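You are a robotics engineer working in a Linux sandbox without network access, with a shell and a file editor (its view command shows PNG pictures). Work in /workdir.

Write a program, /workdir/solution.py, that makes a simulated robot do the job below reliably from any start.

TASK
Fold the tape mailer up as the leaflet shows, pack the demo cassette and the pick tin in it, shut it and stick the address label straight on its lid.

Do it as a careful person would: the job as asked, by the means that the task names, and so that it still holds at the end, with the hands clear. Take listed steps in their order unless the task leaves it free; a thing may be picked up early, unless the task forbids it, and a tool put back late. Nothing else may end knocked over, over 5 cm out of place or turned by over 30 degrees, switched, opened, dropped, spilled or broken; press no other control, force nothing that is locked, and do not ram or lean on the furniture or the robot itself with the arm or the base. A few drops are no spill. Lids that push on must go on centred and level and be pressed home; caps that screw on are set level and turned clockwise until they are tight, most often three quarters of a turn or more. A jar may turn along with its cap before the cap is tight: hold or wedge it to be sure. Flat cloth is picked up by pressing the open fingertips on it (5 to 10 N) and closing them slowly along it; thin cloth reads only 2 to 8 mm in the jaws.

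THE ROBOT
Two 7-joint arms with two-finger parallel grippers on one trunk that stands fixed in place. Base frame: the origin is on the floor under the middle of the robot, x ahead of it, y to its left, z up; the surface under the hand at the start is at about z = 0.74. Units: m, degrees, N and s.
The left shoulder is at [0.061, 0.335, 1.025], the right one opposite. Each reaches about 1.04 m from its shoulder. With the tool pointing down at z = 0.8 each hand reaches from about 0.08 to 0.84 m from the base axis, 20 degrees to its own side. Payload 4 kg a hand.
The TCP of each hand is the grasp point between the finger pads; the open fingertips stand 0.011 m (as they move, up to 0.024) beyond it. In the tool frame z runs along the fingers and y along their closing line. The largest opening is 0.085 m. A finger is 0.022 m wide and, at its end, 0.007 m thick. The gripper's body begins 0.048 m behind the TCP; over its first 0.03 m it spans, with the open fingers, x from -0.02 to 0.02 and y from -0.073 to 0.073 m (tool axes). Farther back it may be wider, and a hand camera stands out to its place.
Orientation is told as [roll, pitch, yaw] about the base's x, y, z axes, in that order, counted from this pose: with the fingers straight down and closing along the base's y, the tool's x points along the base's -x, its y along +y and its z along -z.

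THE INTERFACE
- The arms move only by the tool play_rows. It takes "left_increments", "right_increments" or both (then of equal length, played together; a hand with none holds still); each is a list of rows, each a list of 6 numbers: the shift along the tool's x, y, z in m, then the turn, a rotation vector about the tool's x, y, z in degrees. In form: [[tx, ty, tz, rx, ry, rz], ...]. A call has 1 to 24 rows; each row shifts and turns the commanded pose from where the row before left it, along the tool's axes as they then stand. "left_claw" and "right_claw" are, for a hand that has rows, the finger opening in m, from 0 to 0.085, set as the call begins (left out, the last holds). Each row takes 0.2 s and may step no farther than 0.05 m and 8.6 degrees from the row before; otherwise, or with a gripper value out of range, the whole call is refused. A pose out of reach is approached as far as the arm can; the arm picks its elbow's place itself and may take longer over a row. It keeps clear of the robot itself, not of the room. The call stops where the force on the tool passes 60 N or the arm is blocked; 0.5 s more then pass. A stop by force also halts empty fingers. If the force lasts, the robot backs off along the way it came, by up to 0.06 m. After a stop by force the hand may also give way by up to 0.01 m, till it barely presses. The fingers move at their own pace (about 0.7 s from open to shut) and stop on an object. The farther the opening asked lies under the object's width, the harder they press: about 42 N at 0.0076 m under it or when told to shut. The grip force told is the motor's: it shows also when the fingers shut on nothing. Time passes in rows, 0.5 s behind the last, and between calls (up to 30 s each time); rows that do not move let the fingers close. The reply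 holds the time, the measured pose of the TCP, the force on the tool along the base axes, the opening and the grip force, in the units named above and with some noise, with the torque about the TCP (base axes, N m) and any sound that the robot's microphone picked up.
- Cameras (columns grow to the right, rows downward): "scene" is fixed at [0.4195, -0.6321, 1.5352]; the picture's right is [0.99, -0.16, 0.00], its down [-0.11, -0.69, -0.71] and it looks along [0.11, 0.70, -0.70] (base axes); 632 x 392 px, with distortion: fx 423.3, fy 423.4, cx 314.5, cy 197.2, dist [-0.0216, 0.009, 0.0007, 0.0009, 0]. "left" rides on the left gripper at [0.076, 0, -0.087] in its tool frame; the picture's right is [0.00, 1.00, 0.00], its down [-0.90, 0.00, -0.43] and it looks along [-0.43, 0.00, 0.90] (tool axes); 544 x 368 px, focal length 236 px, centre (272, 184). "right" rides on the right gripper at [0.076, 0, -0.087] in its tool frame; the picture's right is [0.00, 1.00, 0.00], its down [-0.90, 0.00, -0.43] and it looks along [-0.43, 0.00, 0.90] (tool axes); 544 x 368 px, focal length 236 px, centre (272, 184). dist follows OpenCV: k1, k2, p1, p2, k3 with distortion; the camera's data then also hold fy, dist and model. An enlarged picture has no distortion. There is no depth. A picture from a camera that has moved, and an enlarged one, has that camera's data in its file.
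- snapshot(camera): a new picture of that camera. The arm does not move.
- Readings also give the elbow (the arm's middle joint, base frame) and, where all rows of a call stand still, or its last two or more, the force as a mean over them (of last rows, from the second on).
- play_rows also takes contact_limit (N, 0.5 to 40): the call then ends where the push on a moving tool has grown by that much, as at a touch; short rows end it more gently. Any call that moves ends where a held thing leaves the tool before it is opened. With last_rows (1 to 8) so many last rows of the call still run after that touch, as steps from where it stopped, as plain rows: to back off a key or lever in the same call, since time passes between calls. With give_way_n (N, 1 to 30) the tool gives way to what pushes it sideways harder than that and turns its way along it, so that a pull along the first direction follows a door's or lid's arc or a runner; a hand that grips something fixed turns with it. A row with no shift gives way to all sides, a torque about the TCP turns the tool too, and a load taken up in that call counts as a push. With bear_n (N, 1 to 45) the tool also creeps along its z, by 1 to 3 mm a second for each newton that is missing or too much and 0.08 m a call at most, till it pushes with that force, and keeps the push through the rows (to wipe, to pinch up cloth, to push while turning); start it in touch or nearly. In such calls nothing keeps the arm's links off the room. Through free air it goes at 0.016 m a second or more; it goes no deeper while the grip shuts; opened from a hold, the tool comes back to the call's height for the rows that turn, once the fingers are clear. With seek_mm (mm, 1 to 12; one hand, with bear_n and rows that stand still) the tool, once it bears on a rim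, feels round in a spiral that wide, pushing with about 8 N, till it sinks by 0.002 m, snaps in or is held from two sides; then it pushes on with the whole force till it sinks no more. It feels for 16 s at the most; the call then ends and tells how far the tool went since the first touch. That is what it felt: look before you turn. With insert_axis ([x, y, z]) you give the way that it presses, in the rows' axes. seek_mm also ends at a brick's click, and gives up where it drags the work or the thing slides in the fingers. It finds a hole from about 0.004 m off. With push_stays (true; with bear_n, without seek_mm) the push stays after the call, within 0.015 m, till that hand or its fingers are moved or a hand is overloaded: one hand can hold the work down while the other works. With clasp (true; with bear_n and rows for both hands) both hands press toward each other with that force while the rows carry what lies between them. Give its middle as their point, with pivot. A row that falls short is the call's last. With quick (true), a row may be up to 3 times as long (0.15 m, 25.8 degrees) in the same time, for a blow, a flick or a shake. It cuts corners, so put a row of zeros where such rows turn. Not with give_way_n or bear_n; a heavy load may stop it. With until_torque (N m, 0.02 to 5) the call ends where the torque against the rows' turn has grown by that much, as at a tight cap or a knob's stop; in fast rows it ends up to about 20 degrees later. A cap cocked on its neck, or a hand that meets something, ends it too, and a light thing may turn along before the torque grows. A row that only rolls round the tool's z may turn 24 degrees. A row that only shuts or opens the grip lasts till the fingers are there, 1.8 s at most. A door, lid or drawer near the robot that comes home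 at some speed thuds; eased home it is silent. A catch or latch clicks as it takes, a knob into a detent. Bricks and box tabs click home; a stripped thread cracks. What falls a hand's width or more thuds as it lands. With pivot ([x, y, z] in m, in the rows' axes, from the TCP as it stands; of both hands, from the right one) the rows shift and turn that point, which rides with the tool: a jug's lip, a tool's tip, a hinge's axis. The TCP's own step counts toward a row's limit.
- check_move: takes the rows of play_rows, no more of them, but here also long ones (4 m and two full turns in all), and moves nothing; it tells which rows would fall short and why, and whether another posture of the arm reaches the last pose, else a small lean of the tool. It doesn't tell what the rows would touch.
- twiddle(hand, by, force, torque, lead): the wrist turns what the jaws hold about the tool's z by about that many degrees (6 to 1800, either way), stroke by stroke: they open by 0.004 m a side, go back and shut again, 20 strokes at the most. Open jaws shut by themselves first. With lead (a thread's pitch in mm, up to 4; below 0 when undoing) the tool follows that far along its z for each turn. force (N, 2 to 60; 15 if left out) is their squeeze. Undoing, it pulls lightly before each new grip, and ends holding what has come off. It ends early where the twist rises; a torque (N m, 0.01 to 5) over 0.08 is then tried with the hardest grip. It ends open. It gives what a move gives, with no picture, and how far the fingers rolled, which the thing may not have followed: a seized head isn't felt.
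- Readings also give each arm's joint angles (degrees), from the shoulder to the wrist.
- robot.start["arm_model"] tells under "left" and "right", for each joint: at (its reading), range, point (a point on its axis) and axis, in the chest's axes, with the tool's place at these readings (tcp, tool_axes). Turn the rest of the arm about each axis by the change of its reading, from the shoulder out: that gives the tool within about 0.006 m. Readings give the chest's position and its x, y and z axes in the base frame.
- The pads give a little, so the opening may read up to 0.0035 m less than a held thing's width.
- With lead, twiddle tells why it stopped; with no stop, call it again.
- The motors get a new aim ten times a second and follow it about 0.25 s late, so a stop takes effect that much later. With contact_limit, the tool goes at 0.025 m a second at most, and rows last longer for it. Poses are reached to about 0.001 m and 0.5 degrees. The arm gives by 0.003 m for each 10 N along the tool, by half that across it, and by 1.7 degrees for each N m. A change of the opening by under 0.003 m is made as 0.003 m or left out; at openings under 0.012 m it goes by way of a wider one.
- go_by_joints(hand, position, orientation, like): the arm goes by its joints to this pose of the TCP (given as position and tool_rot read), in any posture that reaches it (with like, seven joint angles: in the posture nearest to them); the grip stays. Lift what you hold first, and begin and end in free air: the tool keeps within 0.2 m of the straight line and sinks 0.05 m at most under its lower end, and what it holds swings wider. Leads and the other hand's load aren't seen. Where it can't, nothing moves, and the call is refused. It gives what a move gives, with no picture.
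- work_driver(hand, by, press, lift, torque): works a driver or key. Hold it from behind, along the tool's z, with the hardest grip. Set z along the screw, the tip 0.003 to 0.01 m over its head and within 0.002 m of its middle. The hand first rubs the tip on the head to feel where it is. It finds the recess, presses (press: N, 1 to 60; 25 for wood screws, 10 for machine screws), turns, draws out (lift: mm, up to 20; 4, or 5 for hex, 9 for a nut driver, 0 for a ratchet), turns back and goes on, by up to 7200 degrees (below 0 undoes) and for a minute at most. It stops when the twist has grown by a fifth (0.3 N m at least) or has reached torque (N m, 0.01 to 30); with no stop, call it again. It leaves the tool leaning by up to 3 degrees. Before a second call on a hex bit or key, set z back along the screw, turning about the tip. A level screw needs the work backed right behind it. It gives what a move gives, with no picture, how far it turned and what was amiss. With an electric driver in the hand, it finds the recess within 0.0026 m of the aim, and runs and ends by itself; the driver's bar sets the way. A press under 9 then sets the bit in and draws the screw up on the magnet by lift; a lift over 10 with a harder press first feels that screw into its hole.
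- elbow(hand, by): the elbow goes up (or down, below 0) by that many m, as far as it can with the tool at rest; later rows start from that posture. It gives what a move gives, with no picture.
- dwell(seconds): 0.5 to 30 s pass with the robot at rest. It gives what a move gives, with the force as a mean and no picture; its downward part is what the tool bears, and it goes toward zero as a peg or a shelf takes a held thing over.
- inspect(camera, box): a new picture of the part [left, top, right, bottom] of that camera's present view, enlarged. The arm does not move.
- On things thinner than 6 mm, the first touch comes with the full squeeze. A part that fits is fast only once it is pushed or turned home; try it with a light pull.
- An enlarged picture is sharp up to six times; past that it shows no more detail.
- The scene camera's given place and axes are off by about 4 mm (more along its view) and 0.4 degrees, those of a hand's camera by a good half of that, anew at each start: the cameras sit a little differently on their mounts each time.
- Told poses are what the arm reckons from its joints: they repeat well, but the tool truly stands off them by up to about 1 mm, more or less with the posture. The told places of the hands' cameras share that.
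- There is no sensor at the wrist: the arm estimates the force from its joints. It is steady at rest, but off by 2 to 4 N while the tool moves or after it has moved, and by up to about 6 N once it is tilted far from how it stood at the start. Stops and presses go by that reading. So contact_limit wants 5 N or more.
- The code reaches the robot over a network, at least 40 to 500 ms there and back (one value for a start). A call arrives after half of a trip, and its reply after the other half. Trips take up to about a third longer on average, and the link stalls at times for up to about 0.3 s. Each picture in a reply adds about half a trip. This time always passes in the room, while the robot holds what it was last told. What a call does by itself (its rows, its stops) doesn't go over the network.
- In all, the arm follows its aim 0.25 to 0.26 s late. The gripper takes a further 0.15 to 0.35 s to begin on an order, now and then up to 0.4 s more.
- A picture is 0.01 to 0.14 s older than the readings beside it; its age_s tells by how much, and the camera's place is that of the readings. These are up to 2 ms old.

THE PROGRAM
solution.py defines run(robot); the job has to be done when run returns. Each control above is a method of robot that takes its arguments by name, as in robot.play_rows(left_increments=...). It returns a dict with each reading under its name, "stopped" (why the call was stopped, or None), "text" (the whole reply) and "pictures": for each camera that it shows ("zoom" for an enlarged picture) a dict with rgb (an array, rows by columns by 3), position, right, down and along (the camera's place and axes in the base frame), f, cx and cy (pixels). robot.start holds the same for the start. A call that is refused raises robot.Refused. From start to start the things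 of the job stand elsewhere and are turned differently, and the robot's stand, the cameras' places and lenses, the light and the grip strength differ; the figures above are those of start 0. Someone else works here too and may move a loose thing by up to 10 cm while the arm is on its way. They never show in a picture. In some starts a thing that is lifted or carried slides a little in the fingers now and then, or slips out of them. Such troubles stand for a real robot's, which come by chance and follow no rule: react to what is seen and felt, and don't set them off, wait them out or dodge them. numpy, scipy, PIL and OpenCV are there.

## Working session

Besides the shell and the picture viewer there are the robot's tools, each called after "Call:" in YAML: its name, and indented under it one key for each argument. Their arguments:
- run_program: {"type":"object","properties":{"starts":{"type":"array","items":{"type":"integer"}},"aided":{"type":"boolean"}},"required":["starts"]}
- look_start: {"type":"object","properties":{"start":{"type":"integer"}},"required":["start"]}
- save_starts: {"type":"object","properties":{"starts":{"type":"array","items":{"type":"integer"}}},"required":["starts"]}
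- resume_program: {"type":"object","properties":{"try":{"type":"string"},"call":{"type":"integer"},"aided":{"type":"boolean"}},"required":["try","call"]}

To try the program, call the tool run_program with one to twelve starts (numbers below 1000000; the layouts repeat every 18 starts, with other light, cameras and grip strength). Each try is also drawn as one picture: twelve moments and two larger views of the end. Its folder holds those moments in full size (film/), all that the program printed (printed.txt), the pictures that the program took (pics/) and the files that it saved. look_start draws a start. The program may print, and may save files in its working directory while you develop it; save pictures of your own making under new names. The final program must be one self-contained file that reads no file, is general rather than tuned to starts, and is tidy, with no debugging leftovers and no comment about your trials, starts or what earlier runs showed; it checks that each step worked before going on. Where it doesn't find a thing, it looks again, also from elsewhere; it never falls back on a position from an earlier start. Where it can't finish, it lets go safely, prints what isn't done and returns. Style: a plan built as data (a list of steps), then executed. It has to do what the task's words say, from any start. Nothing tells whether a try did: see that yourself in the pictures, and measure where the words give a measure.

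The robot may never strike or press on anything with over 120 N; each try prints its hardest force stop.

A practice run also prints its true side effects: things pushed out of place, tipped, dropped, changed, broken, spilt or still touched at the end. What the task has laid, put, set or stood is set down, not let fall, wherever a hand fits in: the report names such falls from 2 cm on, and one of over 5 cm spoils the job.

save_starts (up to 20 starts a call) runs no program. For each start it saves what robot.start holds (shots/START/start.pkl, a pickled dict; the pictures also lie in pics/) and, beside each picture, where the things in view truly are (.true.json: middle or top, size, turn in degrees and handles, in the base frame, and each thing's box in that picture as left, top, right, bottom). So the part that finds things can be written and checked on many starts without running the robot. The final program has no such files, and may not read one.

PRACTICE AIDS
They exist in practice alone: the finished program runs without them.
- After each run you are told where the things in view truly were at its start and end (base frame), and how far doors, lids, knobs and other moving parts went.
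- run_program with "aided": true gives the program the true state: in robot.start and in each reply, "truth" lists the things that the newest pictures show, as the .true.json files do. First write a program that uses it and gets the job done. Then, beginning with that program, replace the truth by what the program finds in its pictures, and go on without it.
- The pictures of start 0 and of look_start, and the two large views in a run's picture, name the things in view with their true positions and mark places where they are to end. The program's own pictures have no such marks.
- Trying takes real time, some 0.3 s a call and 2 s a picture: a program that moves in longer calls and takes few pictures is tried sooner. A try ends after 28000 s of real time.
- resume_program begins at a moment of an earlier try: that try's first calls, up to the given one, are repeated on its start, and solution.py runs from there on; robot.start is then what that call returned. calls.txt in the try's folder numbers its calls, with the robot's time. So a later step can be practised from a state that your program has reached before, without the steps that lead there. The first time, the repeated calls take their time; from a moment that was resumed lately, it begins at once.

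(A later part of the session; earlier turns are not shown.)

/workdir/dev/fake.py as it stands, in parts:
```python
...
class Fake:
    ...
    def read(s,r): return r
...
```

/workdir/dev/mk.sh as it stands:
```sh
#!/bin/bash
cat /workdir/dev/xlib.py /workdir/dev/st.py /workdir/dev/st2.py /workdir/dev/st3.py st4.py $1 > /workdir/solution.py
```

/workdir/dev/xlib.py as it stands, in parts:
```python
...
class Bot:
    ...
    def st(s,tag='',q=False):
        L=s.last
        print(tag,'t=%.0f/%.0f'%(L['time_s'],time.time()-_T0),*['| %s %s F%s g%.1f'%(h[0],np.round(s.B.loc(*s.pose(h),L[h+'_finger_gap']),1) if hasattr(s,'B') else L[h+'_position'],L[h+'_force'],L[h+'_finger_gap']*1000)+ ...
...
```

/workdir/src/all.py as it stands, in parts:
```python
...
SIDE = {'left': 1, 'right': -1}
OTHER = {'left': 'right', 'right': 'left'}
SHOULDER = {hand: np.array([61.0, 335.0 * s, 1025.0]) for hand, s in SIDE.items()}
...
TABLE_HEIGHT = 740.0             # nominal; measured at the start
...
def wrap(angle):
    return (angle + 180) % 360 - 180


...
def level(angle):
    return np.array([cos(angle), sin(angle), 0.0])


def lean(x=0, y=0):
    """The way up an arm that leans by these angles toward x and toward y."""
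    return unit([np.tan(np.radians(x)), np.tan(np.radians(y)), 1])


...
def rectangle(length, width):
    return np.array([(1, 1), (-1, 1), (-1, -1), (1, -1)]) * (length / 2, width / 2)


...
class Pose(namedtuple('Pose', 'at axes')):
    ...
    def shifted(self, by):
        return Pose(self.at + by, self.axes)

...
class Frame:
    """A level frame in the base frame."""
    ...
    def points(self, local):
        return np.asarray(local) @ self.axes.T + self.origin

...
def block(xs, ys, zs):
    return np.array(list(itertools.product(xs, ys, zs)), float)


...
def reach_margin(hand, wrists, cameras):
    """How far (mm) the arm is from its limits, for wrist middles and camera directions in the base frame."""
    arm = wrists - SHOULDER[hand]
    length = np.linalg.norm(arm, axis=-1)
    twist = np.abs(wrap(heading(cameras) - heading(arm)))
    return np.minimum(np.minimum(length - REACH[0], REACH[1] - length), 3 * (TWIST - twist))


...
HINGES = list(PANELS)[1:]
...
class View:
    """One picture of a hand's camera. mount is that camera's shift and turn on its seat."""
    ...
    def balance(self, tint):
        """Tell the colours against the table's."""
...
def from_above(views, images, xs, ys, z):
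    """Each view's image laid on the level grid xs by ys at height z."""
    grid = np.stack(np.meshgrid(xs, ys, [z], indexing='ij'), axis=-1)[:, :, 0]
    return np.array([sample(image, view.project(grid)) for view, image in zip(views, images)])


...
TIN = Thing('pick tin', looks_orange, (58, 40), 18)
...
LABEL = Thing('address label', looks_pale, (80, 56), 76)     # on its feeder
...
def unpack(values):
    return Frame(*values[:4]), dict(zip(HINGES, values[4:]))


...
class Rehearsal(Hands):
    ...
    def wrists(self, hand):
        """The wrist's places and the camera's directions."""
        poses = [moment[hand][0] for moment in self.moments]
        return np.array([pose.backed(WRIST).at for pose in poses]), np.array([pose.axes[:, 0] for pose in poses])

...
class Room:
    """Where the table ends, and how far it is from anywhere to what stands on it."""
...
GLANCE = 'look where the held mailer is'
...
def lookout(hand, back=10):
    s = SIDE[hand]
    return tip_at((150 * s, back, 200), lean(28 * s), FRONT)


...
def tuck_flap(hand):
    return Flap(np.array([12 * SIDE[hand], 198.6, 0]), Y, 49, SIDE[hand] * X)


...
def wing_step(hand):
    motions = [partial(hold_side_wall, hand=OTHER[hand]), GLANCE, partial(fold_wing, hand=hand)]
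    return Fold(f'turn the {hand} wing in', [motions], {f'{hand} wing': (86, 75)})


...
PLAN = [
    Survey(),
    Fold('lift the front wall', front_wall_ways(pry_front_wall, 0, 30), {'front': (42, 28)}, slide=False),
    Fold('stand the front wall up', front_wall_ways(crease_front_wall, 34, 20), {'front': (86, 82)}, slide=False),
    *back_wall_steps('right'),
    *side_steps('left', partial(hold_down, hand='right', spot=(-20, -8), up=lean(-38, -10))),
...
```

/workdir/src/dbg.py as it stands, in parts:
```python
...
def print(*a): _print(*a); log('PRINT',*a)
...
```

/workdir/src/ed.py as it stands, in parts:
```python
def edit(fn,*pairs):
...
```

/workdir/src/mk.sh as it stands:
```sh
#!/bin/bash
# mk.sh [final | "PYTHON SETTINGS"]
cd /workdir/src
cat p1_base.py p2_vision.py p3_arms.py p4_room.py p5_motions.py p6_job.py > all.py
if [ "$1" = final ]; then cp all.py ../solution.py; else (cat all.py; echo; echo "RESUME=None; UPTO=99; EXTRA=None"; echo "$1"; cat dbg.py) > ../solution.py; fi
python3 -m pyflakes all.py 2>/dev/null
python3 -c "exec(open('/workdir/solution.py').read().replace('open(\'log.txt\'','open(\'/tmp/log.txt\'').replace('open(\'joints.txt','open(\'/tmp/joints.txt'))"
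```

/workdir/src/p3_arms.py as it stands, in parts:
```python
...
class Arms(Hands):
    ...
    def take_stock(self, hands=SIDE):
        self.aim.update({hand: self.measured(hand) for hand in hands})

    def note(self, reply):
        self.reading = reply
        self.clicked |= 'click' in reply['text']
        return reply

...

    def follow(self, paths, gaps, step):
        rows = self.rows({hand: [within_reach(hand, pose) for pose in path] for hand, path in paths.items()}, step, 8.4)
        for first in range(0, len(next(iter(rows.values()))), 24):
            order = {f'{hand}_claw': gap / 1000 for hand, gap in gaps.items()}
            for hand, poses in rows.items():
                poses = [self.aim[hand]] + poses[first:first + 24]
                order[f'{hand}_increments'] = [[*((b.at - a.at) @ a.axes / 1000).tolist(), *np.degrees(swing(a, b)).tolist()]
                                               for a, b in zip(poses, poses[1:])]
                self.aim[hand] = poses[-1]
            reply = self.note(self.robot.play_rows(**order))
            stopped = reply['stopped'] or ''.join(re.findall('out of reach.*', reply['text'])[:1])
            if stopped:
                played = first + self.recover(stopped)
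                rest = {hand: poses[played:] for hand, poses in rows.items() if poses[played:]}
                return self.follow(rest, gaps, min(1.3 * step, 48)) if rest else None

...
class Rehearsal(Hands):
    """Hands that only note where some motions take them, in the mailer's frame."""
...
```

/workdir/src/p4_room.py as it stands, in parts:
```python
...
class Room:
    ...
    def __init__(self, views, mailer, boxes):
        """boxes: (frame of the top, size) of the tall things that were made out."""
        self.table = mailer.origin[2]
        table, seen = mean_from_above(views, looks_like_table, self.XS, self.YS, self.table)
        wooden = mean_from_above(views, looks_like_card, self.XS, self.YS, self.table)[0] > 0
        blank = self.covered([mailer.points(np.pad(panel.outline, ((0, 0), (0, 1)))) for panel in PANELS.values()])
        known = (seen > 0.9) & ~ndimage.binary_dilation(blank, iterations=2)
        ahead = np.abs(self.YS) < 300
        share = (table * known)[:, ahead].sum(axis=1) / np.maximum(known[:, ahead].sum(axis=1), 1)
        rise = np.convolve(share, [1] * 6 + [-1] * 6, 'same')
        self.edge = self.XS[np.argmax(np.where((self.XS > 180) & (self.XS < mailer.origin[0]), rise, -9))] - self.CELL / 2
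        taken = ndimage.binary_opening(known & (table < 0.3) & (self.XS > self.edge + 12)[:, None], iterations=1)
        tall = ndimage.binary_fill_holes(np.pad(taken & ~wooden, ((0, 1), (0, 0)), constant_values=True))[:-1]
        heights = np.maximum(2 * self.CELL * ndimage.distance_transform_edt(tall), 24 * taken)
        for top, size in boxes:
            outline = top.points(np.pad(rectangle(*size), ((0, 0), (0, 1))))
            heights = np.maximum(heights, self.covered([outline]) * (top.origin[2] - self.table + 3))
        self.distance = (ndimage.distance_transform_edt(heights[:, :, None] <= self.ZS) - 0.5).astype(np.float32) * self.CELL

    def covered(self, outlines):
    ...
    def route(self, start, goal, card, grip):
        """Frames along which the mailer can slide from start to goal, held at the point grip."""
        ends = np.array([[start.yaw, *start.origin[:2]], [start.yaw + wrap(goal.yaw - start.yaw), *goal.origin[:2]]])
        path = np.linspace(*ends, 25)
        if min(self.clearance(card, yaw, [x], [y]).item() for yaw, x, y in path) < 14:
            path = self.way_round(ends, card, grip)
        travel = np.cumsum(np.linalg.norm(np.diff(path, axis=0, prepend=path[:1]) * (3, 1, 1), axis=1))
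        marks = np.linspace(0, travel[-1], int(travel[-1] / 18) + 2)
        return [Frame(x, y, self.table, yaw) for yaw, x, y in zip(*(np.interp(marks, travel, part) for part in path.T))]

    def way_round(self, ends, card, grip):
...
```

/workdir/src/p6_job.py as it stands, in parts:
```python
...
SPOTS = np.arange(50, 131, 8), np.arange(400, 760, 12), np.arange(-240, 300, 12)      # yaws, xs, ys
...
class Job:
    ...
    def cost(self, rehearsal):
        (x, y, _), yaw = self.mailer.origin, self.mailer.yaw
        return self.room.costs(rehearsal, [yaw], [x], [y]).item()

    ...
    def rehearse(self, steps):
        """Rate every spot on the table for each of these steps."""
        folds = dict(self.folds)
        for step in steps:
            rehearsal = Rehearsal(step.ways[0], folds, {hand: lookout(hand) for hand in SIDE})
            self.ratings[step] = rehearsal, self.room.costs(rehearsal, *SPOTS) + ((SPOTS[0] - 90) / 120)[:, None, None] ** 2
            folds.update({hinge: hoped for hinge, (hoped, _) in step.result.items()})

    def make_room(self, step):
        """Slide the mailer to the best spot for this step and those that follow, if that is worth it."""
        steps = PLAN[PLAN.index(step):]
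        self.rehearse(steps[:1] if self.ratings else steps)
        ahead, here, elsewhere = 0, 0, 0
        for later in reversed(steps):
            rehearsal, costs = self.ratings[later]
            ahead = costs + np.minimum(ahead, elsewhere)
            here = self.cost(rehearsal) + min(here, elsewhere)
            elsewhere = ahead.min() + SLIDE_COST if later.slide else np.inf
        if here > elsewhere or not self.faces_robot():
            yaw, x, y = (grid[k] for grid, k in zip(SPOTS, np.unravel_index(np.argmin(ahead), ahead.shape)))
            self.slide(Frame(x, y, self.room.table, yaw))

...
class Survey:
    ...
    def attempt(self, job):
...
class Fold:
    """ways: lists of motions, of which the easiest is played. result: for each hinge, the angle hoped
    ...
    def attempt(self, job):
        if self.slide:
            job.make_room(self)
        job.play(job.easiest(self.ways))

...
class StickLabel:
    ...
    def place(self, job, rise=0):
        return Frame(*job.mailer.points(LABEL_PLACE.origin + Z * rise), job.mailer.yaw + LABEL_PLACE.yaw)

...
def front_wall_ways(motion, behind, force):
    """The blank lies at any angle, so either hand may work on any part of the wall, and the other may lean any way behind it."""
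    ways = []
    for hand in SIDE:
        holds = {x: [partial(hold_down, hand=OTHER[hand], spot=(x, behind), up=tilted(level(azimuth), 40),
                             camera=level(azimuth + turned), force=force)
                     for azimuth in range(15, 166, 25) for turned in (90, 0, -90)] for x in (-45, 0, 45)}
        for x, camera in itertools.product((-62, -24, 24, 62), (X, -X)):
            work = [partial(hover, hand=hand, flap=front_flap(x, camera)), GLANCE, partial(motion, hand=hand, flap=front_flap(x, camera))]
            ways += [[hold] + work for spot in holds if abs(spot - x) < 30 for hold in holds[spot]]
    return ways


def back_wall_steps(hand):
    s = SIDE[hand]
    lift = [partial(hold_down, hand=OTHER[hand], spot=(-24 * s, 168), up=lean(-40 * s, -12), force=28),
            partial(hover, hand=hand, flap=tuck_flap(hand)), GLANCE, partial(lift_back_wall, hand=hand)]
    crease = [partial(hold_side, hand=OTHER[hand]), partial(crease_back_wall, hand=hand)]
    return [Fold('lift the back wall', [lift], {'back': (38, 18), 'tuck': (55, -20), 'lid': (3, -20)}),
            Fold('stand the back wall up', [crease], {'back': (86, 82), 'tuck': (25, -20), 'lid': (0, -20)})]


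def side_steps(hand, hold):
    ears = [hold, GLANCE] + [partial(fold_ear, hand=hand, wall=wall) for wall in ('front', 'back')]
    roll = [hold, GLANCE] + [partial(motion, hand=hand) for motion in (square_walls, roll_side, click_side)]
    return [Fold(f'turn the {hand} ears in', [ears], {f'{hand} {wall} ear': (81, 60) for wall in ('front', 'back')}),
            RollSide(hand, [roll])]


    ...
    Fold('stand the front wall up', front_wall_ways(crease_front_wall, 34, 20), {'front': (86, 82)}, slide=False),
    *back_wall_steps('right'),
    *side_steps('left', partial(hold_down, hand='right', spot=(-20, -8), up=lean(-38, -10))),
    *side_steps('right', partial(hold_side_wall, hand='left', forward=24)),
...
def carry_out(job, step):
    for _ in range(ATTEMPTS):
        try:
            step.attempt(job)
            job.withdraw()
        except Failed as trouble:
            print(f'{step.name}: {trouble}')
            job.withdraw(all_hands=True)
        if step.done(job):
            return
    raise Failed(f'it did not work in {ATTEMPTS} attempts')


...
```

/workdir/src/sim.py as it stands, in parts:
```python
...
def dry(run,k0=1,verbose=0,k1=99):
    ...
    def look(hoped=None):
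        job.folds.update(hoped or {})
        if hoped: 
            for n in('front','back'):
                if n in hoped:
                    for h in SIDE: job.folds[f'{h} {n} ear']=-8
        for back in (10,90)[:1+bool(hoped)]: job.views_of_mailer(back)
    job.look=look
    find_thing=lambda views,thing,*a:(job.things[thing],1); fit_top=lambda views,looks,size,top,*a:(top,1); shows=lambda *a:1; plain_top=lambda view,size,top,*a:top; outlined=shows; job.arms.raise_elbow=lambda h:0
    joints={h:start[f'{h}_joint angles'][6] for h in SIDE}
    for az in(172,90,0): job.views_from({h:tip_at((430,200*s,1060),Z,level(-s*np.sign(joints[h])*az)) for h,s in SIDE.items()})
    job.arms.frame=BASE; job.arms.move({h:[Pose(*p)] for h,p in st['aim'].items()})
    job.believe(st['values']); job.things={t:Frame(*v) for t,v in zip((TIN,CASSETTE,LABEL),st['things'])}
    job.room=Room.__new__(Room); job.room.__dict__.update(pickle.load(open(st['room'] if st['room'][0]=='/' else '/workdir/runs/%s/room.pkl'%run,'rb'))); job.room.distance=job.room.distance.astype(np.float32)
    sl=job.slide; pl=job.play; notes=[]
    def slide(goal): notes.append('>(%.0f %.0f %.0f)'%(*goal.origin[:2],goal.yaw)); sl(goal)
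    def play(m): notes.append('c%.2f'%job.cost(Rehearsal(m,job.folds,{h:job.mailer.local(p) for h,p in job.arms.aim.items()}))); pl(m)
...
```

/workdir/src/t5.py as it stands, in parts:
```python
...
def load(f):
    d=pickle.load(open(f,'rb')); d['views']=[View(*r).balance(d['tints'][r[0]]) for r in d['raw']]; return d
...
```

```bash
cd /workdir/src; python3 - <<'P'
from ed import edit
edit('p4_room.py',
("""        known = (seen > 0.9) & ~ndimage.binary_dilation(blank, iterations=2)
""","""        blank = ndimage.binary_dilation(blank, iterations=2)
        known = (seen > 0.9) & ~blank
"""),
("""        tall = ndimage""","""        taken |= ndimage.binary_dilation(taken, np.ones((5, 5))) & blank
        tall = ndimage"""),
("""        self.distance = (ndimage.distance_transform_edt(heights[:, :, None] <= self.ZS) - 0.5).astype(np.float32) * self.CELL
""","""        free = heights[:, :, None] <= self.ZS
        outside, inside = ndimage.distance_transform_edt(free), ndimage.distance_transform_edt(~free)
        self.distance = np.where(free, outside - 0.5, 0.5 - inside).astype(np.float32) * self.CELL
"""),
("""        path = np.linspace(*ends, 25)
        if min(self.clearance(card, yaw, [x], [y]).item() for yaw, x, y in path) < 14:
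            path = self.way_round(ends, card, grip)
""","""        first = ends[0].copy()

        def clearance(place):
            return self.clearance(card, place[0], place[1:2], place[2:]).item()

        if clearance(first) < 8:          # something may rest on the card's edge: draw it straight out
            ends[0] = max((first + np.roll(level(way), 1) * 26 for way in range(0, 360, 15)), key=clearance)
        path = np.linspace(*ends, 25)
        path = np.vstack([first, path if min(map(clearance, path)) > 14 else self.way_round(ends, card, grip)])
"""))
edit('p6_job.py',
("""            rehearsal = Rehearsal(step.ways[0], folds, {hand: lookout(hand) for hand in SIDE})
            self.ratings[step] = rehearsal, self.room.costs(rehearsal, *SPOTS) + ((SPOTS[0] - 90) / 120)[:, None, None] ** 2
""","""            rehearsals = [Rehearsal(way, folds, {hand: lookout(hand) for hand in SIDE}) for way in step.ways]
            costs = np.min([self.room.costs(rehearsal, *SPOTS) for rehearsal in rehearsals], axis=0)
            self.ratings[step] = rehearsals, costs + ((SPOTS[0] - 90) / 120)[:, None, None] ** 2
"""),
("""            rehearsal, costs = self.ratings[later]
""","""            rehearsals, costs = self.ratings[later]
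"""),
("here = self.cost(rehearsal) + min(here, elsewhere)","here = min(map(self.cost, rehearsals)) + min(here, elsewhere)"),
(("def back_wall_steps(hand):","def side_steps"),'''def lifting_the_back(hand):
    s = SIDE[hand]
    return [partial(hold_down, hand=OTHER[hand], spot=(-24 * s, 168), up=lean(-40 * s, -12), force=28),
            partial(hover, hand=hand, flap=tuck_flap(hand)), GLANCE, partial(lift_back_wall, hand=hand)]


def creasing_the_back(hand):
    return [partial(hold_side, hand=OTHER[hand]), partial(crease_back_wall, hand=hand)]


def side_steps'''),
("""    *back_wall_steps('right'),
""","""    Fold('lift the back wall', list(map(lifting_the_back, SIDE)), {'back': (38, 18), 'tuck': (55, -20), 'lid': (3, -20)}),
    Fold('stand the back wall up', list(map(creasing_the_back, SIDE)), {'back': (86, 82), 'tuck': (25, -20), 'lid': (0, -20)}),
"""),
("""        try:
            step.attempt(job)
""","""        try:
            for hand in SIDE:
                job.arms.turn_shoulder_forward(hand)
            step.attempt(job)
"""))
edit('p3_arms.py',
("""    def follow(self, paths, gaps, step):
        rows = self.rows({hand: [within""",'''    def turn_shoulder_forward(self, hand):
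        """An arm can stand the same way with its first joint turned half round, where it soon meets its stop."""
        if abs(self.reading[f'{hand}_joint angles'][0]) > 100:
            self.follow({hand: [self.aim[hand].shifted(Z * (TABLE_HEIGHT + 320 - self.aim[hand].at[2]))]}, {}, 45)
            first, second, third, *rest = self.reading[f'{hand}_joint angles']
            with contextlib.suppress(self.robot.Refused):
                self.note(self.robot.go_by_joints(hand=hand, position=list(self.reading[f'{hand}_position']),
                                                  orientation=list(self.reading[f'{hand}_tool_rot']),
                                                  like=[wrap(first + 180), -second, wrap(third + 180), *rest]))
                self.take_stock()

    def follow(self, paths, gaps, step):
        rows = self.rows({hand: [within'''))
P
cat ed.py; grep -n "def side_steps" -B4 -A3 p6_job.py
```

```text
def edit(fn,*pairs):
    s=open(fn).read()
    for a,b in pairs:
        if isinstance(a,tuple):
            i=s.index(a[0]); j=s.index(a[1],i) if a[1] else len(s); s=s[:i]+b+s[j:]
        else:
            assert a in s,(fn,a); s=s.replace(a,b)
    open(fn,'w').write(s)
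396-def creasing_the_back(hand):
397-    return [partial(hold_side, hand=OTHER[hand]), partial(crease_back_wall, hand=hand)]
398-
399-
400:def side_stepsdef side_steps(hand, hold):
401-    ears = [hold, GLANCE] + [partial(fold_ear, hand=hand, wall=wall) for wall in ('front', 'back')]
402-    roll = [hold, GLANCE] + [partial(motion, hand=hand) for motion in (square_walls, roll_side, click_side)]
403-    return [Fold(f'turn the {hand} ears in', [ears], {f'{hand} {wall} ear': (81, 60) for wall in ('front', 'back')}),
```

```bash
cd /workdir/src; sed -i 's/def side_stepsdef side_steps/def side_steps/' p6_job.py; ./mk.sh "UPTO=4"; echo 092_start54 089_start37 084_start38 092_start57 089_start40 084_start41 092_start60 093_start61 084_start44 092_start45 092_start46 092_start47 092_start48 084_start49 092_start50 092_start51 093_start52 093_start53 > REF; nproc; cat > t21.py <<'P'
# rebuild room.pkl of runs with the present code
import sys,pickle
exec(open('/workdir/src/all.py').read())
for run in sys.argv[1:]:
    d=pickle.load(open('/workdir/runs/%s/look004.pkl'%run,'rb')); st=pickle.load(open('/workdir/runs/%s/state01.pkl'%run,'rb'))
    views=[View(*r).balance(d['tints'][r[0]]) for r in d['raw']]
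    tin,cassette,label=(Frame(*v) for v in st['things'])
    room=Room(views,unpack(st['values'])[0],[(tin, TIN.size), (cassette, (121, 17)), (label, LABEL.size),(Frame(*label.points(Y * 55), label.yaw), (120, 118))])
    pickle.dump({**room.__dict__,'distance':room.distance.astype(np.float16)},open('/workdir/runs/%s/room.pkl'%run,'wb'))
P
export OMP_NUM_THREADS=1; cat REF | xargs -n 3 -P 6 python3 t21.py; sed -i "s/job.arms.raise_elbow=lambda h:0/job.arms.raise_elbow=job.arms.turn_shoulder_forward=lambda h:0/" sim.py; mkdir -p /tmp/dry; time (cat REF | tr ' ' '\n' | timeout 570 xargs -P 4 -I{} sh -c 'python3 sim.py 0 {} > /tmp/dry/{}.txt 2>&1')
```

```text
2
real	3m0.687s
user	5m46.974s
sys	0m8.671s
```

```bash
cd /workdir/src; cat > dryshow.py <<'P'
import re,sys
for r in (sys.argv[1:] or open('/workdir/src/REF').read().split()):
    o=''
    for l in open('/tmp/dry/%s.txt'%r):
        w=l.split()
        if w[0]=='==': o+='L%d %s e%s:'%(int(r.split('start')[1])%18,r,w[-1][:3]); continue
        if w[0]=='calls': continue
        if not w[0].isdigit(): o+=' !!'+l.strip()[:150]; continue
        t=re.sub(r'c0\.[0-4]\d ?','',l[3:].strip())
        if t: o+=' [%s]%s'%(w[0],t)
    print(o)
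P
python3 dryshow.py
```

```text
L0 092_start54 e303: [1]c2.49 [2]c2.49 [3]>(664 -12 98)  [5]>(412 108 90)  [6]hands=7@<lambda>:84 [8]hands=6@<lambda>:84 [11]>(508 36 98)  [15]near=-4@peel_label:1294 room=-10@peel_label:1296
L1 089_start37 e351: [1]c0.50 far=1@views_from:1355 [2]far=0@views_from:1355 [3]>(688 -36 90)  [5]>(424 -96 90)  [6]hands=7@<lambda>:84 [7]>(436 12 90)  [8]hands=6@<lambda>:84 [10]>(484 -72 98)  [15]near=-1@peel_label:1294 room=-14@peel_label:1296
L2 084_start38 e303: [1]c2.62 [2]c3.46 [3]>(640 120 90)  [6]>(400 144 90) hands=7@<lambda>:84 [8]hands=6@<lambda>:84 [12]>(484 108 106)  [15]near=-12@peel_label:1294 room=-40@peel_label:1294
L3 092_start57 e303: [1]c0.69 [2]c0.69 [3]>(604 -72 98)  [6]>(436 -60 90) hands=7@<lambda>:84 [8]hands=6@<lambda>:84 [11]>(508 -84 98)  [15]room=-9@peel_label:1296
L4 089_start40 e249: [3]>(592 -72 98)  [5]>(400 -156 90)  [6]hands=7@<lambda>:84 [7]>(400 -72 98)  [8]hands=6@<lambda>:84 [11]>(484 -120 90)  [15]room=-15@peel_label:1296
L5 084_start41 e303: [1]c2.50 [2]c2.58 [3]>(652 120 90)  [5]>(412 48 82)  [6]hands=7@<lambda>:84 [7]>(412 120 90)  [8]hands=6@<lambda>:84 [12]>(532 60 98)  [15]c0.55 room=-54@peel_label:1294
L6 092_start60 e399: [1]c2.92 [2]c2.92 [3]>(712 132 90) far=-2@views_from:1355 [5]>(472 12 90)  [6]hands=7@<lambda>:84 [7]>(484 120 90)  [8]>(496 84 74) hands=6@<lambda>:84 [9]>(496 60 90)  [13]>(508 48 106)  [15]room=-37@peel_label:1294
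L7 093_start61 e303: [1]c2.50 [2]c2.70 [3]>(640 120 90)  [5]>(412 48 74)  [6]hands=7@<lambda>:84 [7]>(400 144 90)  [8]hands=6@<lambda>:84 [12]>(532 60 98)  [15]near=-3@peel_label:1294 room=-14@peel_label:1296
L8 084_start44 e447: [3]>(736 -60 90) c0.75 far=1@slide:1498 [4]>(544 36 106)  [6]hands=7@<lambda>:84 [8]>(508 -24 90) c1.29 hands=6@<lambda>:84 [9]>(532 120 90)  [11]>(544 -24 98)  [15]room=-9@peel_label:1296
L9 092_start45 e303: [3]>(628 0 98) far=1@slide:1498 [6]>(412 108 90) far=0@take:1146 hands=7@<lambda>:84 [8]hands=6@<lambda>:84 [10]>(496 36 98)  [15]room=-32@peel_label:1294
L10 092_start46 e453: [3]>(736 132 90) c1.76 far=0@slide:1498 [4]>(556 132 106) far=0@take:1146 [6]hands=7@<lambda>:84 [8]>(520 -24 90) c1.91 ik=-9@click_side:1124 r[ 18.  76.  -5.  14.  -6. 117. -22.] far=1@click_side:1124 hands=6@<lambda>:84 [9]>(544 168 90)  [11]>(544 24 90)  [15]c3.04 room=-32@peel_label:1294
L11 092_start47 e399: [3]>(700 96 90)  [5]>(496 24 98)  [6]hands=7@<lambda>:84 [7]>(496 120 90)  [8]>(496 84 74) hands=6@<lambda>:84 [9]>(508 24 98)  [15]room=-22@peel_label:1294
L12 092_start48 e255: [1]c1.50 [2]c0.72 [3]>(628 -36 82) far=1@slide:1498 [5]>(592 -204 98)  [6]>(532 -96 114) hands=7@<lambda>:84 [7]>(400 72 98)  [8]hands=6@<lambda>:84 [9]>(460 -12 90)  [13]>(592 -60 90)  [15]ik=-33@peel_label:1294 r[  9.  -7.  43. 145. -50.  39.  83.] near=-40@peel_label:1294 room=-15@peel_label:1296
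L13 084_start49 e399: [1]c3.06 [2]c1.07 [3]>(712 60 90)  [5]>(484 -36 82) c0.71 [6]>(484 24 98) c1.08 hands=7@<lambda>:84 [7]>(496 96 74) c0.60 [8]c0.52 ik=-135@click_side:1124 r[  40.   75.   71.   36.  102. -117. -175.] hands=6@<lambda>:84 [9]>(496 24 90)  [13]>(496 -36 98)  [14]ik=-395@close_lid:1260 r[  63.   84.  102.   72.   95. -113. -175.] [15]room=-10@peel_label:1296
L14 092_start50 e351: [1]c1.05 [2]c1.05 [3]>(664 -36 98) hands=1@take:1146 [5]>(436 -24 90)  [6]ik=-15@click_side:1124 l[  45.   72.   70.   51.  117. -117. -175.] hands=7@<lambda>:84 [7]>(448 36 90)  [8]hands=6@<lambda>:84 [9]ik=-141@attempt:1623 l[  39.   76.  114.   77.  100. -116. -175.] [10]ik=-70@attempt:1611 l[  34.   71.  108.   85.  107. -117. -175.] [12]>(472 -36 98) ik=-11@take:1146 l[  57.   68.   83.   69.  114. -108. -175.] [15]ik=-23@views_from:1355 l[  85.   68.  111.   85.  112. -111. -175.] room=-15@peel_label:1296
L15 092_start51 e351: [1]c2.49 [2]c2.49 [3]>(664 -24 98) ik=-428@lift_back_wall:1009 r[  53.   73.  105.   54.   95. -111. -175.] [4]ik=-413@crease_back_wall:1021 r[  56.   77.  100.   60.   94.  -94. -175.] [5]>(448 -12 90)  [6]hands=7@<lambda>:84 [7]>(448 48 90)  [8]ik=-46@click_side:1124 r[  43.   74.   70.   42.  113. -117. -175.] hands=6@<lambda>:84 [11]>(520 -12 98)  [14]ik=-432@close_lid:1260 r[  60.   82.   99.   62.   95. -111. -175.] [15]room=-15@peel_label:1296
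L16 093_start52 e303: [1]c2.49 [2]c2.49 [3]>(664 96 90) far=1@slide:1498 [5]>(412 12 74) far=1@take:1146 [6]hands=7@<lambda>:84 [7]>(412 108 90)  [8]hands=6@<lambda>:84 [11]>(508 36 98)  [15]near=-4@peel_label:1294 room=-10@peel_label:1296
L17 093_start53 e399: [3]>(700 60 90)  [5]>(484 60 90)  [6]hands=7@<lambda>:84 [8]>(496 72 74) hands=6@<lambda>:84 [9]>(508 36 98)  [15]room=-10@peel_label:1296
```

```bash
cd /workdir/src; cat > t19.py <<'P'
# t19.py run k x y yaw : parts of the cost
import sys,pickle
exec(open('/workdir/src/all.py').read())
np.set_printoptions(precision=0,suppress=True,linewidth=220)
run=sys.argv[1]
st=pickle.load(open('/workdir/runs/%s/state01.pkl'%run,'rb'))
room=Room.__new__(Room); room.__dict__.update(pickle.load(open('/workdir/runs/%s/room.pkl'%run,'rb'))); room.distance=room.distance.astype(np.float32)
a=list(map(int,sys.argv[2:]))
for k,x,y,yaw in zip(*[iter(a)]*4):
    folds=dict.fromkeys(HINGES,0.)
    for s in PLAN[1:k]: folds.update({h:v for h,(v,_) in s.result.items()})
    for way in PLAN[k].ways:
        reh=Rehearsal(way,folds,{h:lookout(h) for h in SIDE}); fr=Frame(x,y,room.table,yaw)
        hands=reh.swept; footing=np.vstack([hands[hands[:,2]<5],block((-85,85),(-50,50),[0])])
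        o='%d cost %.2f hands %.0f card %.0f edge %.0f'%(k,room.costs(reh,[yaw],[x],[y]).item(),room.clearance(hands,yaw,[x],[y]).item(),room.clearance(reh.card,yaw,[x],[y]).item(),(footing@level(-yaw)).min()+x-room.edge)
        for h in SIDE:
            w,c=reh.wrists(h); m=reach_margin(h,fr.points(w),c@fr.axes.T); i=m.argmin(); p=reh.moments[i][h][0]
            o+=' | %s %.0f L%.0f tcp %s wrist %s'%(h[0],m[i],np.linalg.norm(fr.points(w[i])-SHOULDER[h]),p.at,w[i])
        print(o)
P
python3 t19.py 092_start46 3 736 132 90 8 520 -24 90 15 544 24 90 6 556 132 106; python3 t19.py 084_start49 6 484 24 98 5 484 -36 82;  ../dev/S 084 44 | cut -c1-200
```

```text
3 cost 0.84 hands 30 card 64 edge 14 | l 25 L705 tcp [161.  10. 221.] wrist [306.  10. 494.] | r 20 L710 tcp [-132.  -24.   24.] wrist [-350.  -24.  243.]
3 cost 6.82 hands 76 card 64 edge 14 | l 14 L716 tcp [132. -24.  24.] wrist [350. -24. 243.] | r -71 L801 tcp [-12.  50. 201.] wrist [-12.  55. 509.]
8 cost 1.91 hands 21 card 27 edge 17 | l 15 L715 tcp [ 80. -60. 137.] wrist [  80. -186.  419.] | r 0 L730 tcp [-80. -67. 118.] wrist [ -80. -227.  382.]
15 cost 0.05 hands 57 card 96 edge 41 | l 150 L580 tcp [ -5. -17.  87.] wrist [ 38. -17. 393.] | r 142 L407 tcp [-96.  34. 177.] wrist [-371.   77.  311.]
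6 cost 0.27 hands 56 card 84 edge 32 | l 30 L700 tcp [ 80. -67. 118.] wrist [  80. -227.  382.] | r 39 L691 tcp [-17.   6. 102.] wrist [-237.  -82.  300.]
6 cost 1.08 hands 14 card 10 edge 24 | l 43 L308 tcp [166. 112. 108.] wrist [371.  72. 335.] | r 176 L554 tcp [-17.   6. 102.] wrist [-237.  -82.  300.]
5 cost 0.70 hands 14 card 22 edge 24 | l 159 L424 tcp [120.  81.  28.] wrist [349.  52. 234.] | r 164 L429 tcp [-136.    6.  204.] wrist [-290.   -3.  472.]
== 084_start44
0@0 find-tin 0.20  [7.8 1.6 -0.2] -1.8 find-cassette 0.60  [4.7 -2.2 -0.5] -0.8 find-label 0.72  [-1.7 0.7 -0.4] 0.2
1@15 <front=39/38>
2@37
3@55 >[736, -60, 90] COST0.7 <back=34 lid=0/1 tuck=19/21>
4@102 >[544, 36, 106] <back=33> <lid=1/2 tuck=24/25>
5@125
6@146 left-tool left-tool click <Louter=88/90>
7@195
8@217 >[508, -24, 90] COST1.3 left-tool click <Router=88/90>
9@272 >[532, 120, 90] find-cassette 0.84  [5.4 -1.6 -0.2] -0.6 | top#26 0.01 [-0.5 -0.8 0.] 1.6 find-cassette 0.85  [5.5 -1.7 -0.3] -0.5 | top#28 0.01 [1.3 0.6 -0.] 0.1 find-cassette 0.84  [5.6 -1.7 -
```

```bash
cd /workdir/runs; grep -h "PRINT" 0[89]*/log.txt | grep -v "practice stop\|folded, packed\|Gave up" | sed 's/row [0-9]*//g; s/short by.*//' | cut -c1-110 | sort | uniq -c | sort -rn | head -20; for d in 08[4-9]* 09*; do awk -v d=$d '/^STEP 9/{p=1} /^STEP 11/{p=0} p&&/width|find|TEXT|top#/{ if($1=="width") o=o" w"$3; else if($1=="TEXT") o=o" !"$3$4; else if ($1~/^top/) o=o" t"$2; else o=o" f" } END{if(o) print d,o}' $d/log.txt; done 2>/dev/null | tail -32
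```

```text
      9 PRINT pack the cassette: the cassette does not stay in its place
      6 PRINT lift the back wall: out of reach, approached as far as the arm can:  (: joint 1 at its end (1 is at the 
      3 PRINT pack the pick tin: the left jaws read 45.4 mm
      3 PRINT lift the back wall: the mailer could not be slid into place
      2 PRINT stick the label on: the address label was not found
      1 PRINT stick the label on: the label is not in the fingers
      1 PRINT stick the label on: out of reach, approached as far as the arm can:  (: joint 6 at its end (1 is at the 
      1 PRINT roll the right side over its ears: the right jaws read 0.0 mm
      1 PRINT roll the right side over its ears: out of reach, approached as far as the arm can:  (: the arm would mee
      1 PRINT roll the right side over its ears: out of reach, approached as far as the arm can:  (: joint 1 at its en
      1 PRINT roll the left side over its ears: the left jaws read 0.0 mm
      1 PRINT roll the left side over its ears: stopped in  (right hand): the force on the tool passed its limit at 60
084_start41  f t0.20 w17.3 w17.3 w17.3 f t0.90 w40.0 w40.0 w40.0
084_start44  w9.7 f t0.01 f t0.01 f t0.02 f t0.02 f t0.01 f t0.02 f t0.00 f t0.01 f t0.01
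084_start49  w9.5 f t0.22 w17.3 w17.3 w16.8 f t0.92 w40.0 w40.0 w40.0
089_start37  f t0.80 w16.8 w16.8 w16.8 w9.6 f t0.86 w40.0 w40.0 w40.0
089_start39  f t0.42 f t0.44 f t0.43 f t0.38 f t0.41 f t0.43 f t0.42 f t0.44 f t0.41
089_start40  f t0.72 f t0.71 f t0.72 f t0.70 f t0.71 f t0.70 f t0.71 f t0.70 f t0.70
089_start42  w9.6 f t0.83 w17.3 w16.6 w16.6 f t0.79 f t0.79 w45.4 f t0.92 w45.4 f t0.92 w45.4
092_start45  w9.7 f w17.2 w17.2 w16.7 f t0.84 w40.0 w40.0 w40.0
092_start47  w9.7 f w16.7 w16.7 w16.7 f t0.85 w40.0 w40.0 w40.0
092_start48  w9.7 f w17.3 w17.3 w17.3 f t0.88 w40.1 w40.1 w40.1
092_start50  f w17.2 w17.2 w16.8 f t0.87 w39.9 w39.9 w39.9
092_start51  w9.7 f w17.2 w16.8 w16.8 f t0.96 f t0.88 w40.0 w40.0 w40.0
092_start54  f w17.3 w17.3 w16.6 f t0.81 w40.0 w40.0 w40.0
092_start57  f w16.7 w16.7 w16.7 f t0.87 w40.0 w40.0 w40.0
092_start60  f w17.3 w17.3 w17.3 f t0.84 w40.0 w40.0 w40.0
```

```bash
cd /workdir/src; sed -i "s/{f'{hand} wing': (86, 75)}/{f'{hand} wing': (86, 67)}/; s/{'back': (86, 82), 'tuck'/{'back': (86, 80), 'tuck'/" p6_job.py; ./mk.sh "UPTO=99"; cat > t22.py <<'P'
# margins of the tin, cassette and label in saved surveys
import sys,pickle,glob
exec(open('/workdir/src/all.py').read())
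def maps(ev,size,cell=3):
    out=[]
    radius=int(np.hypot(*size)/2/cell)+5
    for yaw in range(0,180,12):
        inside=np.zeros((2*radius+1,)*2,np.uint8); c=rectangle(*size)@Frame(0,0,0,yaw).axes[:2,:2].T/cell+radius
        cv2.fillConvexPoly(inside,np.round(c[:,::-1]*8).astype(np.int32),1,shift=3); ring=ndimage.binary_dilation(inside,iterations=4)&(inside==0)
        out.append(cv2.filter2D(ev,-1,(inside/inside.sum()-ring/ring.sum()).astype(np.float32)/2))
    return np.max(out,0)
seen=set()
for f in sorted(glob.glob('/workdir/runs/0[789]*/look004.pkl'),reverse=True):
    n=int(f.split('start')[1].split('/')[0])
    if n in seen: continue
    d=pickle.load(open(f,'rb'))
    if d.get('tag')!='survey': continue
    seen.add(n); views=[View(*r).balance(d['tints'][r[0]]) for r in d['raw']]; o='%d'%n
    for thing,name,z,area in((TIN,'pick tin',769,((80,1120),(-520,620))),(LABEL,'address label',816,((220,780),(-580,-20)))):
        t=d['truth'].get(name)
        if not t: continue
        xs,ys=(np.arange(a,b,3.) for a,b in area); near=np.hypot(*np.meshgrid(xs-t['centre'][0]*1000,ys-t['centre'][1]*1000,indexing='ij'))
        S=from_above(views,[v.seen for v in views],xs,ys,z); E=from_above(views,[thing.looks(v) for v in views],xs,ys,z)
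        for tag,m in(('mean',maps(E.sum(0)/np.maximum(S.sum(0),1),thing.size)),):
            k=np.unravel_index(np.where(near>50,m,-9).argmax(),m.shape); o+=' | %s %.2f vs %.2f (%d %d)'%(name[-5:],m[near<12].max(),m[k],xs[k[0]],ys[k[1]])
    print(o,flush=True)
P
OMP_NUM_THREADS=1 nohup python3 t22.py > /tmp/t22.txt 2>&1 &
```

```text
(no output)
```

Call:
run_program:
  starts: [46,60,62,67,56,59,52,53,61,58,66,55]
  aided: true

```text
start 46: the program ran to its end; ended at 751 s after 435 calls; force stops 0; side effects: none; picture: runs/094_start46/film.png
truly, at the start (base frame, m): tape mailer middle [0.61, 0.083, 0.741], turned -29.0 degrees; demo cassette middle [0.588, 0.497, 0.786], turned 75.0 degrees; tape mailer inside top [0.612, 0.087, 0.743], turned -29.0 degrees; pick tin middle [0.655, 0.478, 0.76], turned 75.0 degrees; address label middle [0.63, -0.231, 0.816], turned -75.0 degrees; label feeder middle [0.683, -0.217, 0.777], turned -75.0 degrees; tape mailer front wall middle [0.573, 0.017, 0.741], turned to 0.0 degrees (shut 90.0, open 0.0); tape mailer right front ear middle [0.662, -0.031, 0.741], turned to -0.0 degrees (shut 90.0, open 0.0); tape mailer left front ear middle [0.485, 0.067, 0.741], turned to -0.0 degrees (shut 90.0, open 0.0); tape mailer left inner wall middle [0.46, 0.167, 0.741], turned to -0.0 degrees (shut 90.0, open 0.0); tape mailer left back ear middle [0.558, 0.198, 0.741], turned to 0.0 degrees (shut 90.0, open 0.0); tape mailer left wall top middle [0.486, 0.152, 0.741], turned to -0.0 degrees (shut 90.0, open 0.0); tape mailer left lid wing middle [0.603, 0.26, 0.741], turned to 0.0 degrees (shut 90.0, open 0.0); tape mailer right outer wall middle [0.707, 0.029, 0.741], turned to -0.0 degrees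 (shut 90.0, open 0.0); tape mailer left outer wall middle [0.513, 0.137, 0.741], turned to -0.0 degrees (shut 90.0, open 0.0); tape mailer right wall top middle [0.734, 0.014, 0.741], turned to -0.0 degrees (shut 90.0, open 0.0)
truly, at the end (base frame, m): tape mailer middle [0.539, -0.014, 0.741], turned 88.0 degrees; demo cassette middle [0.531, -0.014, 0.751], turned 89.0 degrees; tape mailer inside top [0.535, -0.014, 0.743], turned 88.0 degrees; pick tin middle [0.541, -0.005, 0.769], turned 179.0 degrees; address label middle [0.63, -0.231, 0.816], turned -75.0 degrees; tape mailer left lid wing middle [0.506, -0.087, 0.845], turned to 84.5 degrees (shut 90.0, open 0.0); tape mailer right lid wing middle [0.511, 0.06, 0.845], turned to 84.7 degrees (shut 90.0, open 0.0); tape mailer tuck flap middle [0.509, -0.013, 0.902], turned to 65.0 degrees (shut 90.0, open 0.0); tape mailer lid middle [0.489, -0.013, 0.844], turned to -0.5 degrees (shut 90.0, open 0.0); tape mailer left wall top middle [0.537, -0.094, 0.797], turned to 75.5 degrees (shut 90.0, open 0.0); tape mailer right wall top middle [0.543, 0.102, 0.789], turned to 50.0 degrees (shut 90.0, open 0.0); tape mailer right inner wall middle [0.542, 0.075, 0.797], turned to 66.9 degrees (shut 90.0, open 0.0); tape mailer left outer wall middle [0.537, -0.098, 0.769], turned to 89.7 degrees (shut 90.0, open 0.0); tape mailer left inner wall middle [0.537, -0.091, 0.771], turned to 103.5 degrees (shut 90.0, open 0.0); tape mailer right back ear middle [0.514, 0.068, 0.768], turned to 85.6 degrees (shut 90.0, open 0.0); tape mailer right outer wall middle [0.543, 0.086, 0.764], turned to 52.6 degrees (shut 90.0, open 0.0)
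truly, parts that move: tape mailer front wall turns from 90 (shut) to 0 (open) degrees: 0 at the start, 0 to 145.8 on the way, 89.4 at the end; tape mailer right front ear turns from 90 (shut) to 0 (open) degrees: -0 at the start, -26.5 to 151.7 on the way, 85.8 at the end; tape mailer left front ear turns from 90 (shut) to 0 (open) degrees: -0 at the start, -26.5 to 157.6 on the way, 89.4 at the end; tape mailer left inner wall turns from 90 (shut) to 0 (open) degrees: -0 at the start, -0 to 138.2 on the way, 103.5 at the end; tape mailer left back ear turns from 90 (shut) to 0 (open) degrees: 0 at the start, -25.9 to 165.4 on the way, 89.4 at the end; tape mailer left wall top turns from 90 (shut) to 0 (open) degrees: -0 at the start, -0.9 to 80.3 on the way, 75.5 at the end; tape mailer left lid wing turns from 90 (shut) to 0 (open) degrees: 0 at the start, 0 to 148.8 on the way, 84.5 at the end; tape mailer right outer wall turns from 90 (shut) to 0 (open) degrees: -0 at the start, -0.2 to 90.5 on the way, 52.6 at the end
roll the right side over its ears: the right jaws read 0.0 mm
shut the lid: the mailer is not where it was
shut the lid: the mailer is not where it was
shut the lid: the mailer is not where it was
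Gave up (it did not work in 3 attempts). Not done: shut the lid; stick the label on

start 60: the program ran to its end; ended at 699 s after 435 calls; force stops 0; side effects: post board was pushed out of place; picture: runs/094_start60/film.png
truly, at the start (base frame, m): tape mailer middle [0.624, 0.094, 0.742], turned -90.0 degrees; demo cassette middle [0.581, 0.36, 0.786], turned -95.0 degrees; tape mailer inside top [0.628, 0.094, 0.743], turned -90.0 degrees; pick tin middle [0.512, 0.366, 0.76], turned -95.0 degrees; address label middle [0.582, -0.218, 0.816], turned -81.0 degrees; order board middle [0.552, 0.363, 0.752], turned -95.0 degrees; tape mailer left inner wall middle [0.625, 0.266, 0.742], turned to 0.0 degrees (shut 90.0, open 0.0); tape mailer left front ear middle [0.549, 0.196, 0.742], turned to -0.0 degrees (shut 90.0, open 0.0); tape mailer left wall top middle [0.625, 0.236, 0.742], turned to -0.0 degrees (shut 90.0, open 0.0); tape mailer left outer wall middle [0.625, 0.205, 0.742], turned to -0.0 degrees (shut 90.0, open 0.0); tape mailer right front ear middle [0.548, -0.006, 0.742], turned to 0.0 degrees (shut 90.0, open 0.0); tape mailer left back ear middle [0.7, 0.195, 0.742], turned to -0.0 degrees (shut 90.0, open 0.0); tape mailer front wall middle [0.547, 0.095, 0.742], turned to -0.0 degrees (shut 90.0, open 0.0); tape mailer right wall top middle [0.622, -0.048, 0.742], turned to -0.0 degrees (shut 90.0, open 0.0); tape mailer right inner wall middle [0.622, -0.078, 0.742], turned to 0.0 degrees (shut 90.0, open 0.0); tape mailer right outer wall middle [0.623, -0.017, 0.742], turned to -0.0 degrees (shut 90.0, open 0.0)
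truly, at the end (base frame, m): address label middle [0.502, 0.069, 0.796], turned -72.0 degrees; tape mailer right wall top middle [0.485, 0.127, 0.796], turned to 91.3 degrees (shut 90.0, open 0.0); tape mailer left wall top middle [0.536, -0.025, 0.797], turned to 89.2 degrees (shut 90.0, open 0.0); tape mailer right lid wing middle [0.486, 0.119, 0.774], turned to 88.9 degrees (shut 90.0, open 0.0); tape mailer right outer wall middle [0.484, 0.13, 0.769], turned to 89.5 degrees (shut 90.0, open 0.0); tape mailer left lid wing middle [0.532, -0.018, 0.774], turned to 88.9 degrees (shut 90.0, open 0.0); tape mailer left outer wall middle [0.537, -0.029, 0.769], turned to 89.5 degrees (shut 90.0, open 0.0); tape mailer right inner wall middle [0.486, 0.123, 0.77], turned to 87.9 degrees (shut 90.0, open 0.0); tape mailer left inner wall middle [0.535, -0.022, 0.77], turned to 90.1 degrees (shut 90.0, open 0.0); label feeder middle [0.636, -0.209, 0.777], turned -81.0 degrees; tape mailer lid middle [0.51, 0.051, 0.794], turned to 91.5 degrees (shut 90.0, open 0.0); tape mailer back wall middle [0.465, 0.035, 0.769], turned to 91.3 degrees (shut 90.0, open 0.0); tape mailer tuck flap middle [0.554, 0.065, 0.768], turned to 88.0 degrees (shut 90.0, open 0.0); tape mailer front wall middle [0.557, 0.066, 0.769], turned to 89.2 degrees (shut 90.0, open 0.0); order board middle [0.48, 0.353, 0.751], turned -141.0 degrees
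truly, parts that move: tape mailer left inner wall turns from 90 (shut) to 0 (open) degrees: 0 at the start, -0.1 to 138.2 on the way, 90.1 at the end; tape mailer left front ear turns from 90 (shut) to 0 (open) degrees: -0 at the start, -25.2 to 161.7 on the way, 89.4 at the end; tape mailer left wall top turns from 90 (shut) to 0 (open) degrees: -0 at the start, -0.1 to 94.4 on the way, 89.2 at the end; tape mailer left outer wall turns from 90 (shut) to 0 (open) degrees: -0 at the start, -0.5 to 90.6 on the way, 89.5 at the end; tape mailer right front ear turns from 90 (shut) to 0 (open) degrees: 0 at the start, -25.2 to 152.8 on the way, 89.4 at the end; tape mailer left back ear turns from 90 (shut) to 0 (open) degrees: -0 at the start, -24.1 to 161.9 on the way, 89.4 at the end; tape mailer front wall turns from 90 (shut) to 0 (open) degrees: -0 at the start, -0 to 145.4 on the way, 89.2 at the end; tape mailer right wall top turns from 90 (shut) to 0 (open) degrees: -0 at the start, -0.7 to 92.7 on the way, 91.3 at the end
The mailer is folded, packed, shut and labelled.

start 62: the program ran to its end; ended at 709 s after 436 calls; force stops 0; side effects: none; picture: runs/094_start62/film.png
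truly, at the start (base frame, m): tape mailer middle [0.634, -0.029, 0.741], turned -89.0 degrees; demo cassette middle [0.735, 0.334, 0.786], turned 46.0 degrees; tape mailer inside top [0.638, -0.029, 0.743], turned -89.0 degrees; pick tin middle [0.785, 0.284, 0.76], turned 46.0 degrees; address label middle [0.589, -0.359, 0.816], turned -82.0 degrees; tape mailer right front ear middle [0.561, -0.131, 0.741], turned to -0.0 degrees (shut 90.0, open 0.0); label feeder middle [0.644, -0.351, 0.777], turned -82.0 degrees; tape mailer right inner wall middle [0.637, -0.201, 0.741], turned to -0.0 degrees (shut 90.0, open 0.0); tape mailer right wall top middle [0.636, -0.171, 0.741], turned to -0.0 degrees (shut 90.0, open 0.0); tape mailer right outer wall middle [0.636, -0.14, 0.741], turned to -0.0 degrees (shut 90.0, open 0.0); tape mailer front wall middle [0.558, -0.03, 0.741], turned to 0.0 degrees (shut 90.0, open 0.0); tape mailer right back ear middle [0.711, -0.129, 0.741], turned to 0.0 degrees (shut 90.0, open 0.0); tape mailer back wall middle [0.711, -0.028, 0.741], turned to -0.0 degrees (shut 90.0, open 0.0); tape mailer left front ear middle [0.558, 0.071, 0.741], turned to -0.0 degrees (shut 90.0, open 0.0); tape mailer right lid wing middle [0.787, -0.119, 0.741], turned to 0.0 degrees (shut 90.0, open 0.0); tape mailer left outer wall middle [0.633, 0.082, 0.741], turned to -0.0 degrees (shut 90.0, open 0.0)
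truly, at the end (base frame, m): address label middle [0.552, -0.016, 0.796], turned -81.0 degrees; tape mailer right wall top middle [0.542, 0.044, 0.797], turned to 83.0 degrees (shut 90.0, open 0.0); tape mailer left wall top middle [0.568, -0.114, 0.797], turned to 84.3 degrees (shut 90.0, open 0.0); tape mailer right lid wing middle [0.542, 0.036, 0.774], turned to 88.9 degrees (shut 90.0, open 0.0); tape mailer right outer wall middle [0.541, 0.047, 0.769], turned to 89.5 degrees (shut 90.0, open 0.0); tape mailer left lid wing middle [0.566, -0.107, 0.774], turned to 88.9 degrees (shut 90.0, open 0.0); tape mailer left outer wall middle [0.569, -0.118, 0.769], turned to 89.5 degrees (shut 90.0, open 0.0); tape mailer right inner wall middle [0.543, 0.04, 0.771], turned to 96.2 degrees (shut 90.0, open 0.0); tape mailer left inner wall middle [0.567, -0.111, 0.77], turned to 95.0 degrees (shut 90.0, open 0.0); tape mailer lid middle [0.555, -0.035, 0.794], turned to 91.5 degrees (shut 90.0, open 0.0); tape mailer back wall middle [0.507, -0.043, 0.769], turned to 91.3 degrees (shut 90.0, open 0.0); label feeder middle [0.644, -0.351, 0.777], turned -82.0 degrees; tape mailer tuck flap middle [0.601, -0.028, 0.768], turned to 88.0 degrees (shut 90.0, open 0.0); tape mailer front wall middle [0.604, -0.027, 0.769], turned to 89.2 degrees (shut 90.0, open 0.0); order board middle [0.757, 0.313, 0.751], turned 46.0 degrees
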